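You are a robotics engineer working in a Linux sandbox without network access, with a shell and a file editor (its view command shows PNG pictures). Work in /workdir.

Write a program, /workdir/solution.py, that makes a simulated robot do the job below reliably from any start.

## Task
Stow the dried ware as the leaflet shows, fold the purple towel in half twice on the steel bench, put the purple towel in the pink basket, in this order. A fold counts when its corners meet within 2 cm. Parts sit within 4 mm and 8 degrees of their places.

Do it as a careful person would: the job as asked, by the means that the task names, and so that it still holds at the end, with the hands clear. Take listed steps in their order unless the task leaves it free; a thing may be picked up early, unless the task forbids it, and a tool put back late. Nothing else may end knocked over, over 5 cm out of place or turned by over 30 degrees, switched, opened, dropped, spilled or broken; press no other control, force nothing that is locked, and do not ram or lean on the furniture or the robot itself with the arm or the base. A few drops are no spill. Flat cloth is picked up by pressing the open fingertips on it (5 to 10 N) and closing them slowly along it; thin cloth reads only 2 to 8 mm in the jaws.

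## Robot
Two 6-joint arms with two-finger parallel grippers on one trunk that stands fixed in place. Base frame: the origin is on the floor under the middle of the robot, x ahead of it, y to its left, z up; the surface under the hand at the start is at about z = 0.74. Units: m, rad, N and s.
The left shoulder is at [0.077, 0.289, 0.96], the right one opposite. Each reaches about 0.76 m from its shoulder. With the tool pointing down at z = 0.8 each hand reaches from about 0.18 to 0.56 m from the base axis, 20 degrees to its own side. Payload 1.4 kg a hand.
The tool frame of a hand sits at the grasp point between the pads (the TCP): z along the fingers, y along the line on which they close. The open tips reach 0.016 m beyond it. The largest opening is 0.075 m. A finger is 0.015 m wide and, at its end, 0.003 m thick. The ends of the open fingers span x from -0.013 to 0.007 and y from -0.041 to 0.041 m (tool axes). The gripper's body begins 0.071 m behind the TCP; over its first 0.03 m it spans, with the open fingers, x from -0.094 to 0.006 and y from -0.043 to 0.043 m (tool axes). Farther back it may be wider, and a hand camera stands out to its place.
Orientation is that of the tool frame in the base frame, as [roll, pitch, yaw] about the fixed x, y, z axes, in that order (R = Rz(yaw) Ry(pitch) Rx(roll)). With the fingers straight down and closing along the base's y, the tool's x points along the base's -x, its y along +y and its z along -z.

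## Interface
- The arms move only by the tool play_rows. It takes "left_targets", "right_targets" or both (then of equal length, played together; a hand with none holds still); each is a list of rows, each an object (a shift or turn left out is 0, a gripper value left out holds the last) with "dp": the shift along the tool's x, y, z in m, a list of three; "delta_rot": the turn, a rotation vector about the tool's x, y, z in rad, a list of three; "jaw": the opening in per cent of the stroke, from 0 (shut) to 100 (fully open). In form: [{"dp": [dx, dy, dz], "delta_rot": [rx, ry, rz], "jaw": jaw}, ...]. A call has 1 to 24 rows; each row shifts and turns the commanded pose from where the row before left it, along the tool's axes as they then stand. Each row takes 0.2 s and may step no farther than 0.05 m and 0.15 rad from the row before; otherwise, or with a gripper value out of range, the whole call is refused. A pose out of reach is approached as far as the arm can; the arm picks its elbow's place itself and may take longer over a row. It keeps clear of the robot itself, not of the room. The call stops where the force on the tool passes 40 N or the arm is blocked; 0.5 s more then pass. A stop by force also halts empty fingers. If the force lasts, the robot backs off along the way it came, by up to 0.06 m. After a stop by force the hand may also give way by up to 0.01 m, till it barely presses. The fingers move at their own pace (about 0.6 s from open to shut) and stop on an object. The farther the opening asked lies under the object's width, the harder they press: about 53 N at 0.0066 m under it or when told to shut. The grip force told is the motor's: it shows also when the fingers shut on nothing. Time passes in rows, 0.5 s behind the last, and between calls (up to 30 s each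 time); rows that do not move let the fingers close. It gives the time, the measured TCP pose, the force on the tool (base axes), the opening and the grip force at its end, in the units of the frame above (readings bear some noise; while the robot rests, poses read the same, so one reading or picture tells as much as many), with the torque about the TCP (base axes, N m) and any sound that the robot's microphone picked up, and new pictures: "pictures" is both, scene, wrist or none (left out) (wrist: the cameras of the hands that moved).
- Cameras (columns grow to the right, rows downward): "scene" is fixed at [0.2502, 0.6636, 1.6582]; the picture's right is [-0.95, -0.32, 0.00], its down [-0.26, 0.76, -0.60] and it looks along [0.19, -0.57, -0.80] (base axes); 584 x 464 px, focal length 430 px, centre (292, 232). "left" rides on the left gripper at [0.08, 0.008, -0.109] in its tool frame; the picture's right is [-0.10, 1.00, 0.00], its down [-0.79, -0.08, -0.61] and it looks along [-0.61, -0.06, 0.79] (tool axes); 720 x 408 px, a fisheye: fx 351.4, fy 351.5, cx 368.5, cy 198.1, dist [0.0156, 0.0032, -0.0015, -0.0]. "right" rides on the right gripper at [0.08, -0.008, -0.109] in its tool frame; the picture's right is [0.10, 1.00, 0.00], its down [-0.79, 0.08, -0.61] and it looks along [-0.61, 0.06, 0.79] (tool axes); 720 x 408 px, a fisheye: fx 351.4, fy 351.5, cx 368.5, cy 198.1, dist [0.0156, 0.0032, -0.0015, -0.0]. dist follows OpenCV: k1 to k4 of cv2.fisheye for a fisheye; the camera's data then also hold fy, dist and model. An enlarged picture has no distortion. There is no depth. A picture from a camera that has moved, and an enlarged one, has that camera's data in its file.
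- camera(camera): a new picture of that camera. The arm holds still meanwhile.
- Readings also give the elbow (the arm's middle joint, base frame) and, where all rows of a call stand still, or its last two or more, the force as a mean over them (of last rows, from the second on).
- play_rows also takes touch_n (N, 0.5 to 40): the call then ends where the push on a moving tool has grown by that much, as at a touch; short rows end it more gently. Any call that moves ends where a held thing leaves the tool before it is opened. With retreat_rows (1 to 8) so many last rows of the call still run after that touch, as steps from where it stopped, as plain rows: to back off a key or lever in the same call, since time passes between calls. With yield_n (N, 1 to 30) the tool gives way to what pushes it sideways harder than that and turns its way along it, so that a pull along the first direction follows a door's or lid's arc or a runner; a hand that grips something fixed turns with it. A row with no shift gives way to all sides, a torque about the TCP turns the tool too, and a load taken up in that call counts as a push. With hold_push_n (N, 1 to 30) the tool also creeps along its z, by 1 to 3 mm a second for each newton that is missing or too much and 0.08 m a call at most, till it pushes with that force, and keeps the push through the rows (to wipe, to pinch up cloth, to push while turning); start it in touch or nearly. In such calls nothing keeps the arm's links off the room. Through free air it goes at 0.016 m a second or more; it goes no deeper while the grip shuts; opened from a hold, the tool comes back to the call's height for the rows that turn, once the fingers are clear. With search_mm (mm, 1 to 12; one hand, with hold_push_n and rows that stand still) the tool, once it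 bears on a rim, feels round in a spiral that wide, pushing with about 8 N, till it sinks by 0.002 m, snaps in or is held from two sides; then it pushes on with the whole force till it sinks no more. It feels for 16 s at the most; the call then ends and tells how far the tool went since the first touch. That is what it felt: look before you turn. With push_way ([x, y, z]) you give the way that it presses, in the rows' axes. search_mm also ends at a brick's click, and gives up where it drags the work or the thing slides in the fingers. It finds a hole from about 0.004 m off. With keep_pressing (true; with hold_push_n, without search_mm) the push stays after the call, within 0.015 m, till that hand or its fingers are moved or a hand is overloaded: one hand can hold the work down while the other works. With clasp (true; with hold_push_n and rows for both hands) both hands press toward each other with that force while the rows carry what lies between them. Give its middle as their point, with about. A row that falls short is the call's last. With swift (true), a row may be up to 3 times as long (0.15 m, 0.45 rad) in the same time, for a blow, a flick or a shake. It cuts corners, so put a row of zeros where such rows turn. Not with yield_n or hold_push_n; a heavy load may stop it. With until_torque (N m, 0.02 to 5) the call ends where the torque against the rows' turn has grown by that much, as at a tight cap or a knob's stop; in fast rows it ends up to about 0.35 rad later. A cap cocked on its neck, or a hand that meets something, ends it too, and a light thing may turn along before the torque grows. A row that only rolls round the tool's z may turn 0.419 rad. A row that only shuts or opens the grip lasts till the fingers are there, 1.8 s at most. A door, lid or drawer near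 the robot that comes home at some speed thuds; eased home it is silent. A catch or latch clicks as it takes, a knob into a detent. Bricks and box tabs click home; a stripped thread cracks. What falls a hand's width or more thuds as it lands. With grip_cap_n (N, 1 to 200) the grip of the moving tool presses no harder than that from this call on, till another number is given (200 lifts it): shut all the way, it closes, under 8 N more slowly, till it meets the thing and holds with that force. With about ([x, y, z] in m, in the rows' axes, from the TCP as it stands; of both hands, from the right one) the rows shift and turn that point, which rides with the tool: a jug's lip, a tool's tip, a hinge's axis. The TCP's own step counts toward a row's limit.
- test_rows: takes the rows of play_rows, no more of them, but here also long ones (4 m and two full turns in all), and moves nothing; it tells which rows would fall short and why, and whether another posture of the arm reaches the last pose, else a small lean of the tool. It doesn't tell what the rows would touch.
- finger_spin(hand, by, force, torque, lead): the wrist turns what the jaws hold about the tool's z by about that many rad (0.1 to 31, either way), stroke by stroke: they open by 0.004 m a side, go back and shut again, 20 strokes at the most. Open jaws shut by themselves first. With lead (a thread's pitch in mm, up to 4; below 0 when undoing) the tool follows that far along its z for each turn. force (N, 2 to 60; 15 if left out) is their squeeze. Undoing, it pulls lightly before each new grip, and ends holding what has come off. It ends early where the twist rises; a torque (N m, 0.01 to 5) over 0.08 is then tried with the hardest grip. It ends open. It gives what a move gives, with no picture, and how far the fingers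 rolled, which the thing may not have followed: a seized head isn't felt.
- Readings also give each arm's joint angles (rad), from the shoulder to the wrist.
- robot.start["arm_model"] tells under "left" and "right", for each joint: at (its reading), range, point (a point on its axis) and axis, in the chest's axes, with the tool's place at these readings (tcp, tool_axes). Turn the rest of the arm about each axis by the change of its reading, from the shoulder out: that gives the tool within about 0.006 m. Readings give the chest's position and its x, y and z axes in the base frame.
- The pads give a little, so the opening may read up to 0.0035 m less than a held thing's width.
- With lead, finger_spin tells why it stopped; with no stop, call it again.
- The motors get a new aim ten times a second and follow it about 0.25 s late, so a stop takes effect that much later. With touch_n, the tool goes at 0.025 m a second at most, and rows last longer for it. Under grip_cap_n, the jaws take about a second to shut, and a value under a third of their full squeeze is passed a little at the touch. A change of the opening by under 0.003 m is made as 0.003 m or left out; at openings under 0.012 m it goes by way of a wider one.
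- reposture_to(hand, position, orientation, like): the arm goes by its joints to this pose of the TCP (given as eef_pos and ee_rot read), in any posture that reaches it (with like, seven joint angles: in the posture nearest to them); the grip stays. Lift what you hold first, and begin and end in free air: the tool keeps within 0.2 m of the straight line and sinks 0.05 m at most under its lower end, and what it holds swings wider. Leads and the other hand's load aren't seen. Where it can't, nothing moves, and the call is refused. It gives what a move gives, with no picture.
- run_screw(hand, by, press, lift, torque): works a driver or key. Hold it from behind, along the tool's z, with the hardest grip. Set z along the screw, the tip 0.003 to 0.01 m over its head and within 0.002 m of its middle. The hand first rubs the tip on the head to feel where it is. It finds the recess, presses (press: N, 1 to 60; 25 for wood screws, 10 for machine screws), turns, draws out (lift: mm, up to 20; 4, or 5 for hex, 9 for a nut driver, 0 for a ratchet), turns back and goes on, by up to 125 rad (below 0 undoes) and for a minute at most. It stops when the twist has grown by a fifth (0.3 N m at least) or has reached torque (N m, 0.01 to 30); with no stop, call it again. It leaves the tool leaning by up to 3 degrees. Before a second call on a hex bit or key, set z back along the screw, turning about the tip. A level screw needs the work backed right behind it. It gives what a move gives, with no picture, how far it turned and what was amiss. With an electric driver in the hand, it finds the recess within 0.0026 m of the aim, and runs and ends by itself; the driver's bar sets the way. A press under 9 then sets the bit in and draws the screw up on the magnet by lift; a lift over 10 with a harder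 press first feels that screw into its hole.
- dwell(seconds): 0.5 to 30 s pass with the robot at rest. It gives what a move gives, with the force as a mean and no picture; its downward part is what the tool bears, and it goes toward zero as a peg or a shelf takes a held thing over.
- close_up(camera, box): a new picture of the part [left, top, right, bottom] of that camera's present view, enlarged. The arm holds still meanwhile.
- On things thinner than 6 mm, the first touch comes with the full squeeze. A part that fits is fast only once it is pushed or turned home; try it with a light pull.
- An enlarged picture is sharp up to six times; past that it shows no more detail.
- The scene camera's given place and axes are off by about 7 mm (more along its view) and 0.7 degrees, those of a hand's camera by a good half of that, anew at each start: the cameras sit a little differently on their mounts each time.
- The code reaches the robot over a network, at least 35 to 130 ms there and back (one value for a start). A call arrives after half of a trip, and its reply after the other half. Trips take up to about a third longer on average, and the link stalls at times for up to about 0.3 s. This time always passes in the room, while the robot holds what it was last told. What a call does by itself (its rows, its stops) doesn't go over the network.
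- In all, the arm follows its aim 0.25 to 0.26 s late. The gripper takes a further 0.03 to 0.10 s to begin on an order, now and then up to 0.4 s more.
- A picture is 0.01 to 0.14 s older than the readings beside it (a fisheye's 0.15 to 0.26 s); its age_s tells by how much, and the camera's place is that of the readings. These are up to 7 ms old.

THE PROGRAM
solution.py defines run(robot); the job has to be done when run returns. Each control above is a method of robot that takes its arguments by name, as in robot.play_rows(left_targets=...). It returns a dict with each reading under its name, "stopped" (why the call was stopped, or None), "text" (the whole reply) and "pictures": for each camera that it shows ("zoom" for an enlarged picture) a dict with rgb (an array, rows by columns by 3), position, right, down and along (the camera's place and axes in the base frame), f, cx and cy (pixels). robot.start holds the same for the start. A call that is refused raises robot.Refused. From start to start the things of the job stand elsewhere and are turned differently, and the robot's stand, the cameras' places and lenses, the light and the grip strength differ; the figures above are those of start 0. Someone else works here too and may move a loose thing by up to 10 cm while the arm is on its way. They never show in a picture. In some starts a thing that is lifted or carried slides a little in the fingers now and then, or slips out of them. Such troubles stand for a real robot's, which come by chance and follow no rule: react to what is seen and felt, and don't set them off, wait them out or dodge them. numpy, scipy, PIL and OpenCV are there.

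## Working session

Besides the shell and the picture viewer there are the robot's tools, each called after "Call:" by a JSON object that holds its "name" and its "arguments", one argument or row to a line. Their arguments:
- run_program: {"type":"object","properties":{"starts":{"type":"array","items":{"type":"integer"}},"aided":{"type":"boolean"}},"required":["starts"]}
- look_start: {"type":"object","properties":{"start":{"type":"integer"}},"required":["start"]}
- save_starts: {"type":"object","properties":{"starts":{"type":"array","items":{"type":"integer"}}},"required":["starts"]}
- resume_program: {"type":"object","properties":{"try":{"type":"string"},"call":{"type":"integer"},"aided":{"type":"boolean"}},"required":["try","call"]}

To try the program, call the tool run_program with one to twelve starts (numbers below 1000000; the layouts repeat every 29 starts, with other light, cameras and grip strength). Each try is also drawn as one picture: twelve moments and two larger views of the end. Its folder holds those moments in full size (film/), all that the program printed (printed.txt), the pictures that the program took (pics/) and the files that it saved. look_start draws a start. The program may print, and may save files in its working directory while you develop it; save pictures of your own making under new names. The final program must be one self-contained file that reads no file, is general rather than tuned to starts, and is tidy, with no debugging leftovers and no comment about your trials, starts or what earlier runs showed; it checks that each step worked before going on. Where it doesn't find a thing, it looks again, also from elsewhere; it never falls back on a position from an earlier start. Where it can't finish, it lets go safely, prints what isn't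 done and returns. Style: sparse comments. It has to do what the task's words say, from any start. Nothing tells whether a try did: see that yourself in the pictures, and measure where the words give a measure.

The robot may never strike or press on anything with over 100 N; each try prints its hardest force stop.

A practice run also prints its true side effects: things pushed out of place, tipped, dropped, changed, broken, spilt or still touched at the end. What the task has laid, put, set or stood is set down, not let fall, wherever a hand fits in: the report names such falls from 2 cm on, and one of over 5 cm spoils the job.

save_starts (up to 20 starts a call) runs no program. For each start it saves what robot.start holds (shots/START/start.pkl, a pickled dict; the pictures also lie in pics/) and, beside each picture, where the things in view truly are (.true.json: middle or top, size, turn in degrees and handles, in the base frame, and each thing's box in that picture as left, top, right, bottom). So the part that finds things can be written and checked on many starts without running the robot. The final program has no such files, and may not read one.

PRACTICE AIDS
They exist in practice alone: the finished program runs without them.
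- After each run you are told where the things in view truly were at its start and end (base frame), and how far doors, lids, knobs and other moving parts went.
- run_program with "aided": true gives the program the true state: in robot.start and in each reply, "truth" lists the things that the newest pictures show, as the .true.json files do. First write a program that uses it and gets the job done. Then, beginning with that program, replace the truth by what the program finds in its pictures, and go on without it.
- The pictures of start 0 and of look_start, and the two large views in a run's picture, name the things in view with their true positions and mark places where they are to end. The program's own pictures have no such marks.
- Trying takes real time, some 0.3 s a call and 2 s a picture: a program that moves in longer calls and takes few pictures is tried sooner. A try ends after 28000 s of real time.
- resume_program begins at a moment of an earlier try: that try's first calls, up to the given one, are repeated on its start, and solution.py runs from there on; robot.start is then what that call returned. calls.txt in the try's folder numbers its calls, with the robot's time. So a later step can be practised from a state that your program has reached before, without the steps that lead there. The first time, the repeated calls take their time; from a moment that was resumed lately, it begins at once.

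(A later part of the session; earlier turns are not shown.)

```bash
cd /workdir && cat src/a_core.py src/b_arm.py
```

```text
"""Stows the ware on its stand, folds the towel twice and puts it in the basket."""
from contextlib import suppress

import cv2
import numpy as np
from scipy import ndimage
from scipy.optimize import least_squares
from scipy.spatial.transform import Rotation

BENCH = 0.74
TIP = 0.016
OPEN = 0.075
BOWLS, LADLES = 6, 3
UP = np.array([0.0, 0.0, 1.0])


class GiveUp(Exception):
    """A step cannot be finished."""


    """An attempt went wrong; it may work after a new look."""


def vec(*a):
    return np.array(a, float)


def at(p, z):
    return vec(p[0], p[1], z)


def unit(v):
    v = np.asarray(v, float)
    return v / (np.linalg.norm(v, axis=-1, keepdims=True) + 1e-12)


def dist(a, b):
    return float(np.hypot(a[0] - b[0], a[1] - b[1]))


def heading(deg):
    return vec(np.cos(np.radians(deg)), np.sin(np.radians(deg)), 0)


def bearing(v):
    return float(np.degrees(np.arctan2(v[1], v[0])))


def wrap(deg):
    return (deg + 180) % 360 - 180


def turn(v):
    return cv2.Rodrigues(np.asarray(v, float).reshape(3, 1))[0]


def turn_of(R):
    return Rotation.from_matrix(R).as_rotvec()


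def about(axis, deg):
    return turn(unit(axis) * np.radians(deg))


def tool(az=0.0, tilt=0.0, roll=0.0):
    """Tool axes: fingers leaning by tilt from straight down toward az, then rolled."""
    return about(UP, az) @ about((0, 1, 0), -tilt) @ about(UP, roll) @ np.diag([-1.0, 1.0, -1.0])


class Chain:
    """An arm's geometry; angles are the six real joints."""

    AXIS_AT = np.array([[0.06, 0, 0], [0.08, 0, 0], [0.08, 0, 0.264],
                        [0.325, 0, 0.324], [0.399, 0, 0.324], [0.434, 0, 0.324]])
    TCP_AT = vec(0.5653, 0, 0.28)
    TCP_AXES = np.array([[0, 0, 1.0], [0, 1, 0], [-1, 0, 0]])
    ZERO = vec(0, 0, np.pi / 2, 0, np.pi / 2, 0)
    MASSES = ((1.3, vec(0.08, 0, 0.13)), (0.9, vec(0.2, 0, 0.315)), (0.45, vec(0.38, 0, 0.35)),
              (0.4, vec(0.42, 0, 0.325)), (0.7, vec(0.49, 0, 0.31)))

    def __init__(self, side, start):
        self.sign = s = 1 if side == "left" else -1
        self.origin = np.round(start["chest position"], 3) + vec(0, 0.3 * s, 0)
        self.axes = np.array([[0, 0, -s], [0, 1, 0], [0, 1, 0], [0, 1, 0], [0, 0, s], [-s, 0, 0]], float)
        self.range = np.delete(np.array(start["arm_model"][side]["range"]), 2, axis=0)

    def frames(self, q):
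        R, t, out = np.eye(3), self.origin, []
        for point, axis, angle in zip(self.AXIS_AT, self.axes, q - self.ZERO):
            r = turn(axis * angle)
            t, R = t + R @ (point - r @ point), R @ r
            out.append((t, R))
        return out

    def pose(self, q):
        t, R = self.frames(q)[-1]
        return t + R @ self.TCP_AT, R @ self.TCP_AXES

    def load(self, q, burden=0.0):
        """Torque of the arm's weight and a mass in its hand at each joint."""
        frames, torque = self.frames(q), np.zeros(6)
        mass, moment = burden, burden * (frames[5][0] + frames[5][1] @ self.TCP_AT)
        for i in range(5, 0, -1):
            (t, R), (m, centre) = frames[i], self.MASSES[i - 1]
            mass, moment = mass + m, moment + m * (t + R @ centre)
            lever, axis = moment - mass * (t + R @ self.AXIS_AT[i]), R @ self.axes[i]
            torque[i] = 9.81 * (axis[1] * lever[0] - axis[0] * lever[1])
        return torque

    def solve(self, p, R):
        """Joint angles for a pose, and how far (rad) the elbow is from straight; below 0: out of reach."""
        w = p - 0.1663 * R[:, 2] - 0.044 * R[:, 0] - self.origin - self.AXIS_AT[0]
        az = np.arctan2(w[1], w[0])
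        out, side = vec(np.cos(az), np.sin(az), 0), vec(-np.sin(az), np.cos(az), 0)
        z = R[:, 2]
        yaw, pitch = np.arcsin(np.clip(z @ side, -1, 1)), np.arctan2(-z[2], z @ out)
        r, h = w @ out - 0.074 * np.cos(pitch) - 0.02, w[2] + 0.074 * np.sin(pitch)
        a, b, d = 0.264, 0.2522, np.hypot(r, h)
        shoulder = np.pi / 2 - np.arctan2(h, r) - np.arccos(np.clip((a * a + d * d - b * b) / (2 * a * d), -1, 1))
        elbow = np.pi + 0.2402 - np.arccos(np.clip((a * a + b * b - d * d) / (2 * a * b), -1, 1))
        x0 = -(out * np.sin(pitch) + UP * np.cos(pitch))
        roll = np.arctan2(R[:, 0] @ np.cross(z, x0), R[:, 0] @ x0)
        q = vec(-self.sign * az, shoulder, elbow, pitch - shoulder - elbow + np.pi / 2,
                np.pi / 2 + self.sign * yaw, -self.sign * roll)
        return q, 12 * (a + b - d)


class Camera:
    """A picture with the place and axes (right, down, along) it was taken from."""

    def __init__(self, data, p=None, R=None):
        self.data, self.rgb = data, data["rgb"]
        self.p = np.array(data["position"], float) if p is None else p
        if R is None:
            u, _, v = np.linalg.svd(np.c_[data["right"], data["down"], data["along"]])
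            R = u @ v
        self.R = R
        self.f = vec(data["f"], data.get("fy", data["f"]))
        self.centre = vec(data["cx"], data["cy"])
        self.dist = data.get("dist")
        self.size = vec(*self.rgb.shape[1::-1])

    def _bend(self, t):
        k, t2 = self.dist, t * t
        return t * (1 + t2 * (k[0] + t2 * (k[1] + t2 * (k[2] + t2 * k[3]))))

    def project(self, points):
        d = (np.asarray(points, float) - self.p) @ self.R
        if self.dist is None:
            return self.centre + self.f * d[..., :2] / np.maximum(d[..., 2:], 1e-4)
        r = np.hypot(d[..., :1], d[..., 1:2]) + 1e-12
        return self.centre + self.f * d[..., :2] / r * self._bend(np.arctan2(r, d[..., 2:]))

    def rays(self, pixels):
        m = (np.asarray(pixels, float) - self.centre) / self.f
        if self.dist is None:
            return unit(np.concatenate([m, np.ones_like(m[..., :1])], -1)) @ self.R.T
        t = r = np.hypot(m[..., :1], m[..., 1:]) + 1e-12
        for _ in range(6):
            t = t + r - self._bend(t)
        return np.concatenate([m / r * np.sin(t), np.cos(t)], -1) @ self.R.T

    def on_level(self, pixels, z):
        d = self.rays(pixels)
        return self.p + d * ((z - self.p[2]) / np.minimum(d[..., 2:], -1e-3))

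    def sees(self, pixels, margin=3):
        return np.all((pixels > margin) & (pixels < self.size - margin), axis=-1)


def sample(image, pixels):
    flat = np.asarray(pixels, np.float32).reshape(-1, 2)
    grid = np.r_[flat, np.zeros((-len(flat) % 512 or 512, 2), np.float32)].reshape(-1, 512, 2) - 0.5
    out = cv2.remap(image, grid[..., 0], grid[..., 1], cv2.INTER_LINEAR, borderMode=cv2.BORDER_REPLICATE)
    return out.reshape((-1,) + image.shape[2:])[:len(flat)].reshape(np.shape(pixels)[:-1] + image.shape[2:])


class Arm:
    """One arm. All poses given to it and read from it are true ones, by its calibration."""

    # Joint offsets, shift and lean of the foot, shift and turn of the camera on its mount, sag per N m.
    MEAN = np.radians(np.r_[0, -0.4, np.zeros(8), -0.7, np.zeros(6), 0.075, 0.14, 0.45])
    SPREAD = np.r_[[0.01, 0.017, 0.017, 0.05, 0.04, 0.06], [0.015] * 3, [0.005] * 2, [0.004] * 3, [0.005] * 3,
                   np.radians([0.03, 0.06, 0.2])]

    def __init__(self, robot, side):
        self.robot, self.side = robot, side
        self.chain = Chain(side, robot.start)
        self.sign = self.chain.sign
        self.foot = self.chain.origin + Chain.AXIS_AT[0]
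        self.x, self.mean, self.spread = self.MEAN.copy(), self.MEAN, self.SPREAD
        self.slack = np.zeros(6)
        self.burden = 0.0
        self.reply = robot.start
        self.aim = self.read_pose()
        cam = Camera(robot.start["pictures"][side])
        self.mount = self.aim[1].T @ (cam.p - self.aim[0]), self.aim[1].T @ cam.R

    def read_pose(self):
        return (np.array(self.reply[self.side + "_eef_pos"], float),
                Rotation.from_euler("xyz", self.reply[self.side + "_ee_rot"]).as_matrix())

    @property
    def q(self):
        return np.delete(np.array(self.reply[self.side + "_joint angles"], float), 2)

    @property
    def gap(self):
        return self.reply[self.side + "_finger_gap"]

    @property
    def force(self):
        return np.array(self.reply[self.side + "_force"], float)

    @property
    def pose(self):
        return self.true_pose(self.q)

    @property
    def p(self):
        return self.pose[0]

    @property
    def R(self):
        return self.pose[1]

    def bent(self, load, slack):
        return self.x[:6] + np.r_[0, self.x[17:20], 0, 0] * load + slack

    def lean(self):
        return turn(np.r_[self.x[9:11], 0])

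    def placed(self, p, R):
        """From the chain's frame to the room."""
        lean = self.lean()
        return self.foot + self.x[6:9] + (p - self.foot) @ lean.T, lean @ R

    def true_pose(self, q):
        return self.placed(*self.chain.pose(q + self.bent(self.chain.load(q, self.burden), self.slack)))

    def camera_in_hand(self):
        return self.mount[0] + self.x[11:14], turn(self.x[14:17]) @ self.mount[1]

    def solve(self, p, R):
        """Motor angles for a true pose, and the room (rad) left to the limits."""
        lean = self.lean()
        q, stretch = self.chain.solve(self.foot + (p - self.foot - self.x[6:9]) @ lean, lean.T @ R)
        q = q - self.bent(self.chain.load(q, self.burden), self.slack)
        return q, min((q - self.chain.range[:, 0]).min(), (self.chain.range[:, 1] - q).min(), stretch)

    def spare(self, p, R):
        return self.solve(p, R)[1]

    def goal(self):
        """The true pose that the present command stands for."""
        return self.true_pose(self.chain.solve(*self.aim)[0])

    def azimuth(self, p):
        return bearing(np.asarray(p, float)[:2] - self.foot[:2])

    def leaned(self, p, R, spare=0.03):
        """The pose, leaned outward no more than its reach needs."""
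        axis = np.cross(heading(self.azimuth(p)), UP)
        for lean in range(0, 50, 2):
            if self.spare(p, about(axis, lean) @ R) > spare:
                return p, about(axis, lean) @ R
        raise Again(f"the {self.side} hand cannot reach {np.round(p, 3)}")

    def midway(self, a, b):
        """The pose halfway between two, turned the way round that the wrist can go."""
        return (a[0] + b[0]) / 2, self.true_pose((self.solve(*a)[0] + self.solve(*b)[0]) / 2)[1]

    def row_to(self, aim, jaw=None):
        (p0, R0), (p1, R1) = self.aim, aim
        self.aim = aim
        row = {"dp": (R0.T @ (p1 - p0)).tolist(), "delta_rot": turn_of(R0.T @ R1).tolist()}
        if jaw is not None:
            row["jaw"] = float(np.clip(jaw / 0.075 * 100, 0, 100))
        return row


def steps_between(a, b, step, angle):
    return max(1, int(np.ceil(max(np.linalg.norm(b[0] - a[0]) / step,
                                  np.linalg.norm(turn_of(a[1].T @ b[1])) / angle) - 1e-6)))


def blend(a, b, t):
    return a[0] + (b[0] - a[0]) * t, a[1] @ turn(turn_of(a[1].T @ b[1]) * t)


class Robot:
    """Both arms; plays paths of true poses."""

    def __init__(self, robot):
        self.robot = robot
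        self.left, self.right = self.arms = Arm(robot, "left"), Arm(robot, "right")
        self.reply = robot.start

    def take(self, reply):
        self.reply = self.left.reply = self.right.reply = reply
        return reply

    def play(self, rows, **options):
        """rows: {arm: list}. Tells whether it ended at a touch that was asked for; other stops raise Again."""
        count = len(next(iter(rows.values())))
        size = int(np.ceil(count / np.ceil(count / 24)))
        for i in range(0, count, size):
            reply = self.take(self.robot.play_rows(
                **{arm.side + "_targets": r[i:i + size] for arm, r in rows.items()}, **options))
            stopped = reply["stopped"] or ("out of reach" if "hand out of reach" in reply["text"] else None)
            if stopped:
                for arm in rows:
                    arm.aim = arm.read_pose()
                if "as much as was asked" in stopped:
                    return True
                raise Again(stopped)
        for arm in rows:
            if "hold_push_n" in options or np.linalg.norm(arm.read_pose()[0] - arm.aim[0]) > 0.02:
                arm.aim = arm.read_pose()
        return False

    def move(self, paths, step=0.035, angle=0.12, jaw=None, rest=0, **options):
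        """paths: {arm: [(p, R), ...]}, of equal length; R None keeps the axes."""
        now = {arm: arm.goal() for arm in paths}
        poses = {arm: [] for arm in paths}
        for legs in zip(*paths.values()):
            to = {arm: (np.asarray(p, float), now[arm][1] if R is None else R) for arm, (p, R) in zip(paths, legs)}
            stages = [to]
            if any(np.linalg.norm(turn_of(now[arm][1].T @ to[arm][1])) > 1.6 for arm in paths):
                stages = [{arm: arm.midway(now[arm], to[arm]) for arm in paths}, to]
            for to in stages:
                n = max(steps_between(now[arm], to[arm], step, angle) for arm in paths)
                for arm in paths:
                    poses[arm] += [arm.leaned(*blend(now[arm], to[arm], (i + 1) / n)) for i in range(n)]
                now = to
        rows = {arm: [] for arm in paths}
        for stage in zip(*poses.values()):
            aims = {arm: arm.chain.pose(arm.solve(*pose)[0]) for arm, pose in zip(paths, stage)}
            n = max(steps_between(arm.aim, aim, 0.049, 0.147) for arm, aim in aims.items())
            for arm, aim in aims.items():
                rows[arm] += [arm.row_to(blend(arm.aim, aim, 1 / (n - i)), jaw) for i in range(n)]
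        for arm in paths:
            rows[arm] += [{}] * rest
        return self.play(rows, **options)

    def go(self, arm, p, R=None, **options):
        return self.move({arm: [(p, R)]}, **options)

    def shift(self, arm, by, **options):
        return self.go(arm, arm.goal()[0] + by, **options)

    def trim(self, arm, p, R, within=0.001, tries=3):
        """Corrects the command till the soft joints have brought the hand to a pose."""
        for _ in range(tries):
            (at_p, at_R), (aim_p, aim_R) = arm.pose, arm.goal()
            if np.linalg.norm(p - at_p) < within and np.linalg.norm(turn_of(R @ at_R.T)) < 0.02:
                break
            self.go(arm, aim_p + p - at_p, R @ at_R.T @ aim_R, step=0.01, rest=1)

    def grip(self, arms, gap, rows=1, **options):
        """Brings the jaws to a gap, in so many even rows."""
        return self.play({arm: [{"jaw": float(np.clip(g / 0.075 * 100, 0, 100))}
                                for g in np.linspace(arm.gap, gap, rows + 1)[1:]] for arm in arms}, **options)

    def dwell(self, seconds=0.5):
        return self.take(self.robot.dwell(seconds=seconds))
```

```bash
cd /workdir && cat src/e_ware.py e.py
```

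```text
# For a pinch on the rim: its radius and height, the slope of the wall, how deep the tips go, and the mass.
PINCH = {BOWL: (0.0595, 0.053, 22, 0.009, 0.2),
         SMALL_BASIN: (0.0745, 0.05, 42, 0.02, 0.1),
         LARGE_BASIN: (0.0885, 0.056, 42, 0.024, 0.15)}
ORDER = [LARGE_BASIN, SMALL_BASIN] + [BOWL] * BOWLS
SEATS = 0.008, 0.012, 0.016
BOWL_STEP = 0.0105
# Radius and height of the rim's inner edge, and of its outer one.
RIMS = {BOWL: ((0.0575, 0.052), (0.061, 0.052)),
        SMALL_BASIN: ((0.0675, 0.0475), (0.079, 0.049)),
        LARGE_BASIN: ((0.0815, 0.053), (0.093, 0.0546))}
AJAR, FORK = 0.032, 0.056
TRIES = 5


def upright(axis):
    """The least turn that makes an axis vertical."""
    return turn(unit(np.cross(axis, UP)) * np.arccos(np.clip(axis[2], -1, 1)))


def limited(v, most):
    return v * min(1, most / (np.linalg.norm(v) + 1e-12))


def pinch_pose(thing, azimuth, side, lean):
    """The hand's pose for a pinch on the rim of a vessel."""
    radius, height, slope, depth, _ = PINCH[thing.kind]
    square = tool(azimuth + 180, slope, 90 * side)
    R = square @ about((0, 1, 0), lean)
    p = radius * heading(azimuth) + height * UP + depth * square[:, 2] - TIP * R[:, 2] + 0.003 * R[:, 0]
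    tipped = upright(thing.R[:, 2]).T if thing.tilt > 2 else np.eye(3)
    return thing.p + tipped @ p, tipped @ R


class Job:
    """What the steps share: the robot, the room and ways through it."""

    def __init__(self, room):
        self.room, self.body = room, room.body

    def other(self, arm):
        return self.body.left if arm is self.body.right else self.body.right

    def nearest_arm(self, p):
        return min(self.body.arms, key=lambda arm: dist(arm.foot, p))

    def travel(self, arm, p, R, over=0.9, **options):
        """Goes up, across and down to a pose."""
        start, R0 = arm.goal()
        path = [(at(start, over), R0)] if start[2] < over - 0.01 and dist(start, p) > 0.03 else []
        if p[2] < over - 0.01 and dist(start, p) > 0.03:
            path.append((at(p, over), R))
        self.body.move({arm: [*path, (p, R)]}, **options)

    def park(self, arm, **options):
        if dist(arm.p, (0.26, 0.33 * arm.sign)) > 0.02:
            self.travel(arm, vec(0.26, 0.33 * arm.sign, 0.97), tool(), 0.95, **options)

    def withdraw(self, arm):
        """Lets go where the hand is, and backs out along the fingers."""
        arm.burden, arm.aim = 0, arm.read_pose()
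        with suppress(Again):
            self.body.grip([arm], min(arm.gap + 0.012, OPEN))
        for way in (-0.04 * arm.R[:, 2], 0.04 * UP):
            with suppress(Again):
                self.body.shift(arm, way, step=0.012)

    def view_of(self, arm, target, aside=0, distance=0.27):
        """Takes the hand's camera to a place from which it sees a target."""
        self.park(self.other(arm))
        for tilt in range(10, 71, 10):
            p, R = self.room.vantage(arm, target, tool(arm.azimuth(target) + aside, tilt), distance)
            if self.ease(arm, p, R, OPEN) < 1:
                self.travel(arm, p, R, 0.93, jaw=OPEN, rest=3)
                return self.room.look(arm)
        return None

    def ease(self, arm, p, R, gap, skip=(), back=0.0, spare=0.06):
        """How well a pose suits: 0 is best, above 1 it cannot be taken."""
        reach = min(arm.spare(p, R), arm.spare(p + back * UP, R))
        if reach < spare:
            return 9.0
        fingers, body = hand_points(p, R, gap)
        room = min(self.room.clearance(fingers, skip), self.room.clearance(body) - 0.004)
        inner = dist(p - 0.2 * R[:, 2], arm.foot)
        if room < 0.002 or inner < 0.13:
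            return 9.0
        return 0.35 * max(0, 1 - reach / 0.3) + 0.4 * max(0, 1 - room / 0.015) + 0.2 * max(0, 1 - inner / 0.2)


class Stacking(Job):
    """Nests the basins and bowls on the stand's ring."""

    def __init__(self, room):
        super().__init__(room)
        self.stack = []
        self.last_seen = room.stand.p

    def seat(self):
        """Where the foot of the next vessel belongs."""
        axis, level = self.room.stand.p, len(self.stack)
        if level < 3:
            return at(axis, BENCH + SEATS[level])
        top = self.stack[-1].p
        z = 0.7 * top[2] + 0.3 * (BENCH + SEATS[2] + BOWL_STEP * (level - 3))
        return at(top + limited(at(axis - top, 0), 0.0015), z + BOWL_STEP)

    def hover(self):
        return max([BENCH + 0.04] + [t.p[2] + t.kind.height for t in self.stack]) + 0.012

    def plan(self, arm, thing, seat):
        """The pinch that suits both the vessel's place and its seat; None if there is none."""
        seated, home, plans = Thing(thing.kind, seat), arm.azimuth(seat) + 180, []
        for side in (1, -1):
            for lean in (0, -12, -24, -36, -45):
                there = min(self.ease(arm, *pinch_pose(seated, home + a, side, lean), 0.02, self.stack,
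                                      self.hover() - seat[2], 0.12) for a in range(-90, 91, 10))
                if there < 1:
                    here, azimuth = min((self.ease(arm, *pinch_pose(thing, a, side, lean), AJAR, [thing], 0.07), a)
                                        for a in range(0, 360, 10))
                    plans.append((here + there + abs(lean) / 100, azimuth, side, lean))
        return min(plans)[1:] if plans and min(plans)[0] < 5 else None

    def spare_places(self, kind, near):
        """Free flat places for a vessel between the robot and the stand, the nearest first."""
        room, places = self.room, []
        for x in np.arange(0.27, room.stand.p[0] - 0.04, 0.02):
            for y in np.arange(-0.5, 0.3, 0.02) + room.stand.p[1]:
                z = room.ground(vec(x, y, 0), kind.discs[-1][0])
                if z and all(dist((x, y), t.p) > t.kind.radius + kind.radius + 0.02 for t in room.things if t.kind.discs):
                    places.append(vec(x, y, z))
        return sorted(places, key=lambda p: dist(p, near))

    def route(self, thing):
        """The arm that takes a vessel, and where to: its seat or, if that is too far, within the other arm's reach."""
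        arm, seat = self.nearest_arm(thing.p), self.seat()
        for hand in (arm, self.other(arm)):
            if self.plan(hand, thing, seat):
                return hand, seat, True
        for place in self.spare_places(thing.kind, self.other(arm).foot)[:120:4]:
            if self.plan(arm, thing, place) and self.plan(self.other(arm), Thing(thing.kind, place), seat):
                return arm, place, False
        raise GiveUp(f"a {thing.kind.name} is out of reach")

    def relocate(self, view, thing):
        """Replaces a listed vessel by what this picture shows of it."""
        self.room.forget(thing)
        self.last_seen = thing.p
        seen = self.room.locate(view, thing.kind, thing.p)
        if seen is None:
            raise Again("it is not where it was")
        self.room.things.append(seen)
        log('   moved %.1f tilt %.1f' % (1e3 * dist(seen.p, thing.p), seen.tilt))
        return seen

    def in_hand(self, arm, view, held):
        """The held vessel's pose in the hand, measured anew."""
        (p, R), (kind, offset, axes) = view.hand, held
        fits = []
        for spread, first in ((vec(0.0015, 0.0012, 0.0015, 0.04, 0.04, 0.02), 1500), (vec(0.003, 0.0015, 0.004, 0.12, 0.15, 0.03), 12000),
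                              (vec(0.005, 0.002, 0.006, 0.12, 0.4, 0.05), 30000)):
            thing = Thing(kind, p + R @ offset, R @ axes, spread, (p + 0.01 * R[:, 2], R))
            fits.append((view.polish(thing, first=first) - 0.01 * len(fits), thing))
            if fits[-1][0] > CLEAR[kind]:
                break
        clear, thing = max(fits, key=lambda f: f[0])
        log('   in hand', np.round([f[0] for f in fits], 2), (thing.x[:3] * 1e3).round(1), np.degrees(thing.x[3:]).round(1), 'tilt %.1f' % thing.tilt, arm.gap)
        if arm.gap < 0.0012 or clear < 0.6 * CLEAR[kind]:
            raise Again("it is not in the hand")
        return kind, R.T @ (thing.p - p), R.T @ thing.R

    def pick(self, arm, thing, seat):
        body, room = self.body, self.room
        for _ in range(4):
            pinch = self.plan(arm, thing, seat)
            log('plan', thing.kind.name, arm.side, pinch, body.reply['time_s'])
            if pinch is None:
                raise Again("there is no pinch for it")
            p, R = pinch_pose(thing, *pinch)
            self.travel(arm, p - 0.035 * R[:, 2] + 0.025 * UP, R, 0.88, jaw=AJAR, rest=3)
            before, thing = thing, self.relocate(room.look(arm), thing)
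            if dist(before.p, thing.p) < 0.012:
                break
        p, R = pinch_pose(thing, *pinch)
        body.go(arm, p - 0.02 * R[:, 2], R, step=0.02, rest=3)
        before, thing = thing, self.relocate(room.snap(arm), thing)
        if dist(before.p, thing.p) > 0.006:
            raise Again("it was moved")
        p, R = pinch_pose(thing, *pinch)
        body.trim(arm, p - 0.02 * R[:, 2], R, 0.002, 1)
        body.shift(arm, 0.02 * R[:, 2], step=0.008, rest=1)
        body.trim(arm, p, R, 0.001, 2)
        log('   miss', (R.T @ (arm.p - p) * 1e3).round(1))
        p, R = arm.pose
        room.forget(thing)
        body.grip([arm], 0.012, 2)
        body.grip([arm], 0)
        arm.burden = PINCH[thing.kind][4]
        body.shift(arm, 0.015 * UP, step=0.008, rest=3)
        return self.in_hand(arm, room.snap(arm), (thing.kind, R.T @ (thing.p - p), R.T @ thing.R))

    def holding(self, arm, held, centre, spin=0.0, R=None):
        """The hand's pose that holds the vessel upright at a place."""
        R = arm.R if R is None else R
        R = about(UP, spin) @ upright(R @ held[2][:, 2]) @ R
        return centre - R @ held[1], R

    def carried(self, arm, held):
        p, R = arm.pose
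        return Thing(held[0], p + R @ held[1], R @ held[2])

    def best_spin(self, arm, held, seat, high):
        cost, spin = min((self.ease(arm, *self.holding(arm, held, seat, s), 0.02, self.stack, high - seat[2], 0.02)
                          + abs(s) / 2000, s) for s in range(-180, 180, 4))
        if cost > 5:
            raise Again("it sits badly in the hand")
        return spin

    def carry(self, arm, held, seat, high):
        """Brings a vessel over its seat, as low as the things on the way allow."""
        low = BENCH + 0.072
        first = self.holding(arm, held, at(self.carried(arm, held).p, low))
        last = self.holding(arm, held, at(seat, high), self.best_spin(arm, held, seat, high))
        before = last[0] - 0.1 * heading(arm.azimuth(seat)) * (high > low), last[1]
        middle = arm.midway(first, before)
        middle = self.holding(arm, held, at(middle[0] + middle[1] @ held[1], max(high, low)), R=middle[1])
        self.body.move({arm: [first, middle, before, last]}, step=0.03, angle=0.1, rest=3)
        return self.in_hand(arm, self.room.look(arm, [self.carried(arm, held)]), held)

    def set_down(self, arm, held, seat, nested):
        """Lets a vessel go just above its seat, where the outer finger is still clear of the rim below."""
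        body, room, kind = self.body, self.room, held[0]
        away = unit(at(seat - arm.p, 0))
        tight = nested and kind is SMALL_BASIN
        seat = seat + (0.002 * UP + 0.0055 * away if tight else 0.003 * UP if nested and kind is BOWL else 0.0015 * UP)
        p, R = self.holding(arm, held, seat + 0.007 * UP)
        body.trim(arm, at(p, arm.p[2]), R, 0.002, 1)
        body.shift(arm, (p[2] - arm.p[2]) * UP, step=0.012, rest=1)
        body.trim(arm, p, R, 0.001, 2)
        held = self.in_hand(arm, room.snap(arm), held)
        body.trim(arm, *self.holding(arm, held, seat), 0.001, 3)
        log('   near ', ((self.carried(arm, held).p - at(room.stand.p, BENCH)) * 1e3).round(1), arm.force, tru(body.reply))
        body.shift(arm, -0.002 * away, jaw=arm.gap + (0.0055 if tight else 0.012), rest=1)
        log('   open ', ((self.carried(arm, held).p - at(room.stand.p, BENCH)) * 1e3).round(1), arm.force, tru(body.reply))
        arm.burden = 0
        body.shift(arm, -(PINCH[kind][3] + 0.012) * arm.R[:, 2] - 0.005 * away * tight, step=0.006)
        log('   back ', 'away', away[:2].round(2), arm.force, tru(body.reply))
        body.shift(arm, 0.035 * UP - 0.005 * arm.R[:, 2], jaw=AJAR, rest=3)

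    def measure(self, arm, kind, around, view=None):
        """The vessel that lies at a place in the stack, or None."""
        thing = Thing(kind, around, spread=vec(0.004, 0.004, 0.002, 0.03, 0.03, 1e-5) if kind is BOWL else STANDING)
        view = view or self.room.look(arm, [thing])
        clear = view.polish(thing)
        log('   measure %.2f' % clear, ((thing.p - at(self.room.stand.p, BENCH)) * 1e3).round(1), 'tilt %.1f' % thing.tilt, tru(self.body.robot.last, 3), ''.join(t.kind.name[0] for t in view.marks))
        thing.landmark = False
        return thing if clear > 0.8 * CLEAR[kind] else None

    def look_at_ring(self, arm, tilt=24, roll=90):
        ring = self.room.stand.p
        self.park(self.other(arm))
        p = at(ring - 0.085 * heading(arm.azimuth(ring)), max(0.87, self.hover() + 0.045))
        self.travel(arm, *arm.leaned(p, tool(arm.azimuth(ring), tilt, roll), 0.1), jaw=AJAR, rest=3)
        return self.room.look(arm)

    def remeasure(self, arm):
        top = self.stack[-1]
        for hand in (arm, self.other(arm)):
            seen = self.measure(hand, top.kind, top.p, self.look_at_ring(hand))
            if seen:
                self.stack[-1] = self.room.things[self.room.things.index(top)] = seen
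                return
        raise Again("the top of the stack is not seen")

    def nudge_pose(self, centre, kind, azimuth, tilt, pull):
        """The pose in which both open fingers just touch a vessel's near rim, from inside or outside."""
        radius, height = RIMS[kind][not pull]
        x, y, z = (0.0064, 0.0041, 0.002) if pull else (-0.008, 0, 0.013)
        R = tool(azimuth, tilt)
        return centre + height * UP - np.sqrt(radius ** 2 - (FORK / 2 + y) ** 2) * heading(azimuth) - R @ vec(x, 0, z), R

    def centre(self):
        """Moves the top vessel to the middle: the two fingers, like a fork, pull or push its near rim."""
        body, top = self.body, self.stack[-1]
        goal, ways = at(self.room.stand.p, top.p[2]), []
        off = top.p - goal
        for arm in body.arms:
            for pull in (True,) if len(self.stack) in (2, 3) else (True, False):
                for aside in range(-45, 46, 15):
                    azimuth = arm.azimuth(goal) + aside
                    poses = [self.nudge_pose(goal, top.kind, azimuth, tilt, pull) for tilt in range(28, 46, 3)]
                    pose = next((pose for pose in poses if arm.spare(pose[0] + 0.012 * heading(azimuth) + 0.02 * UP, pose[1]) > 0.08), None)
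                    back = heading(azimuth) * (1 if pull else -1)
                    if pose and self.ease(arm, *pose, FORK, self.stack) < 1:
                        ways.append((unit(off) @ back - abs(aside) / 400 + 0.1 * (dist(arm.p, goal) < 0.25), arm, pose, back))
        score, arm, (p, R), back = max(ways, key=lambda w: w[0], default=(0, None, (0, 0), 0))
        if score < 0.4:
            return False
        log('   nudge', arm.side, back.round(2), np.degrees(np.arccos(-R[2, 2])).round())
        self.park(self.other(arm))
        start = p + off + 0.004 * back
        self.travel(arm, start + 0.025 * UP, R, max(0.9, self.hover() + 0.03), jaw=FORK, rest=3)
        self.room.look(arm)
        body.go(arm, start, R, step=0.01, rest=1)
        body.trim(arm, start, R, 0.001, 2)
        body.shift(arm, p - start, step=0.002, rest=1)
        body.trim(arm, p, R, 0.0007, 2)
        log('   nudged', ((arm.p - p) * 1e3).round(1), arm.force, tru(body.reply))
        body.move({arm: [(p + 0.006 * back + 0.003 * UP, R), (p + 0.008 * back + 0.03 * UP, R)]}, step=0.008)
        self.remeasure(arm)
        return True

    def learn_ring(self):
        """Looks at the empty ring from the postures in which the hands will work there."""
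        left, right = self.body.arms
        for arm, tilt, roll in ((left, 24, -90), (left, 24, 90), (right, 24, -90), (right, 42, 90)):
            self.look_at_ring(arm, tilt, roll)
        self.room.fixed = len(self.room.views)

    def add(self, thing):
        self.stack.append(thing)
        self.room.things.append(thing)

    def seek(self, kind):
        """Looks for a vessel that is not where it should be: on the stack, where it was last, then everywhere."""
        room, seat = self.room, self.seat()
        if dist(self.last_seen, seat) < 0.15:
            arm = self.nearest_arm(seat)
            seen = self.measure(arm, kind, seat, self.look_at_ring(arm))
            if seen and seen.p[2] > seat[2] - 0.005 and seen.tilt < 12:
                return self.add(seen)
        sweep = [vec(x, y + room.stand.p[1], BENCH) for x in (0.3, 0.52) for y in (-0.55, -0.3, -0.05, 0.2)]
        sweep.sort(key=lambda p: dist(p, self.last_seen))
        for place, aside in [(self.last_seen, 0), (self.last_seen, 40), *[(p, 0) for p in sweep]]:
            view = self.view_of(self.nearest_arm(place), at(place, BENCH + 0.04), aside)
            if view and (seen := room.locate(view, kind, at(place, BENCH), 0.25)):
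                log('   found', seen.p, seen.tilt)
                return room.things.append(seen)
        raise GiveUp(f"a {kind.name} was not found")

    def loose(self, kind):
        return [t for t in self.room.all_of(kind) if t not in self.stack]

    def put_back(self, arm):
        """After a mishap: lowers what may still be in the fingers till it stands, and lets go."""
        self.last_seen = at(arm.p, BENCH) if arm.burden else self.last_seen
        if arm.burden and arm.gap > 0.0012:
            with suppress(Again):
                self.body.shift(arm, (BENCH + 0.045 - arm.p[2]) * UP, step=0.005, touch_n=8)
        self.withdraw(arm)

    def take_one(self, kind):
        """One attempt to bring a vessel of this kind to the stack, or nearer to it."""
        room = self.room
        if len(self.loose(kind)) < ORDER[len(self.stack):].count(kind):
            return self.seek(kind)
        thing = min(self.loose(kind), key=lambda t: dist(t.p, room.stand.p))
        arm, seat, nested = self.route(thing)
        self.park(self.other(arm))
        try:
            held = self.pick(arm, thing, seat)
            held = self.carry(arm, held, seat, self.hover() if nested else BENCH + 0.072)
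            self.set_down(arm, held, seat, nested)
        except Again:
            self.put_back(arm)
            raise
        self.last_seen = seat
        if nested:
            seen = self.measure(arm, kind, seat)
            if seen and seen.p[2] > seat[2] - 0.005:
                self.add(seen)
        elif seen := room.locate(room.look(arm), kind, seat):
            room.things.append(seen)

    def is_true(self, within):
        return dist(self.stack[-1].p, self.room.stand.p) < within

    def run(self):
        self.learn_ring()
        for level, kind in enumerate(ORDER):
            nudges = 0
            for _ in range(3 * TRIES):
                try:
                    if len(self.stack) == level:
                        self.take_one(kind)
                        continue
                    nudges += 1
                    if nudges > 3 or self.is_true(0.0016 + 0.0004 * nudges + 0.0006 * (level > 3)) or not self.centre():
                        break
                except Again as why:
                    log('   AGAIN', why)
                    for arm in self.body.arms:
                        if arm.p[2] < 0.87:
                            self.withdraw(arm)
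            if len(self.stack) == level:
                raise GiveUp(f"a {kind.name} could not be stacked")
def run(robot):
  robot=Tape(robot)
  try:
    b=Robot(robot); L,R=b.arms; room=Room(b); t0=time.process_time()
    room.survey(); report(room); log(time.process_time()-t0,b.reply['time_s'],len(room.cloth))
    for c in robot.calls: tru(c[2])
    st=Stacking(room); st.run(); log('END',tru(robot.last,9),b.reply['time_s'],time.process_time(),__import__('resource').getrusage(0).ru_maxrss/1e3)
    checkpoint('stacked',robot,st)
    # test of the nudge on a tall stack
    x=room.stand.x.copy(); P=room.stand.p.copy()
    class Fake:
        def __getattr__(s,n): return P+d if n=='p' and __import__('sys')._getframe(1).f_code.co_name=='centre' else getattr(real,n)
    real=room.stand
    for d in (vec(.006,.002,0),vec(0,0,0)):
        room.stand=Fake(); log('TEST',d); st.centre(); log(tru(robot.last,9))
  finally: robot.save()
```

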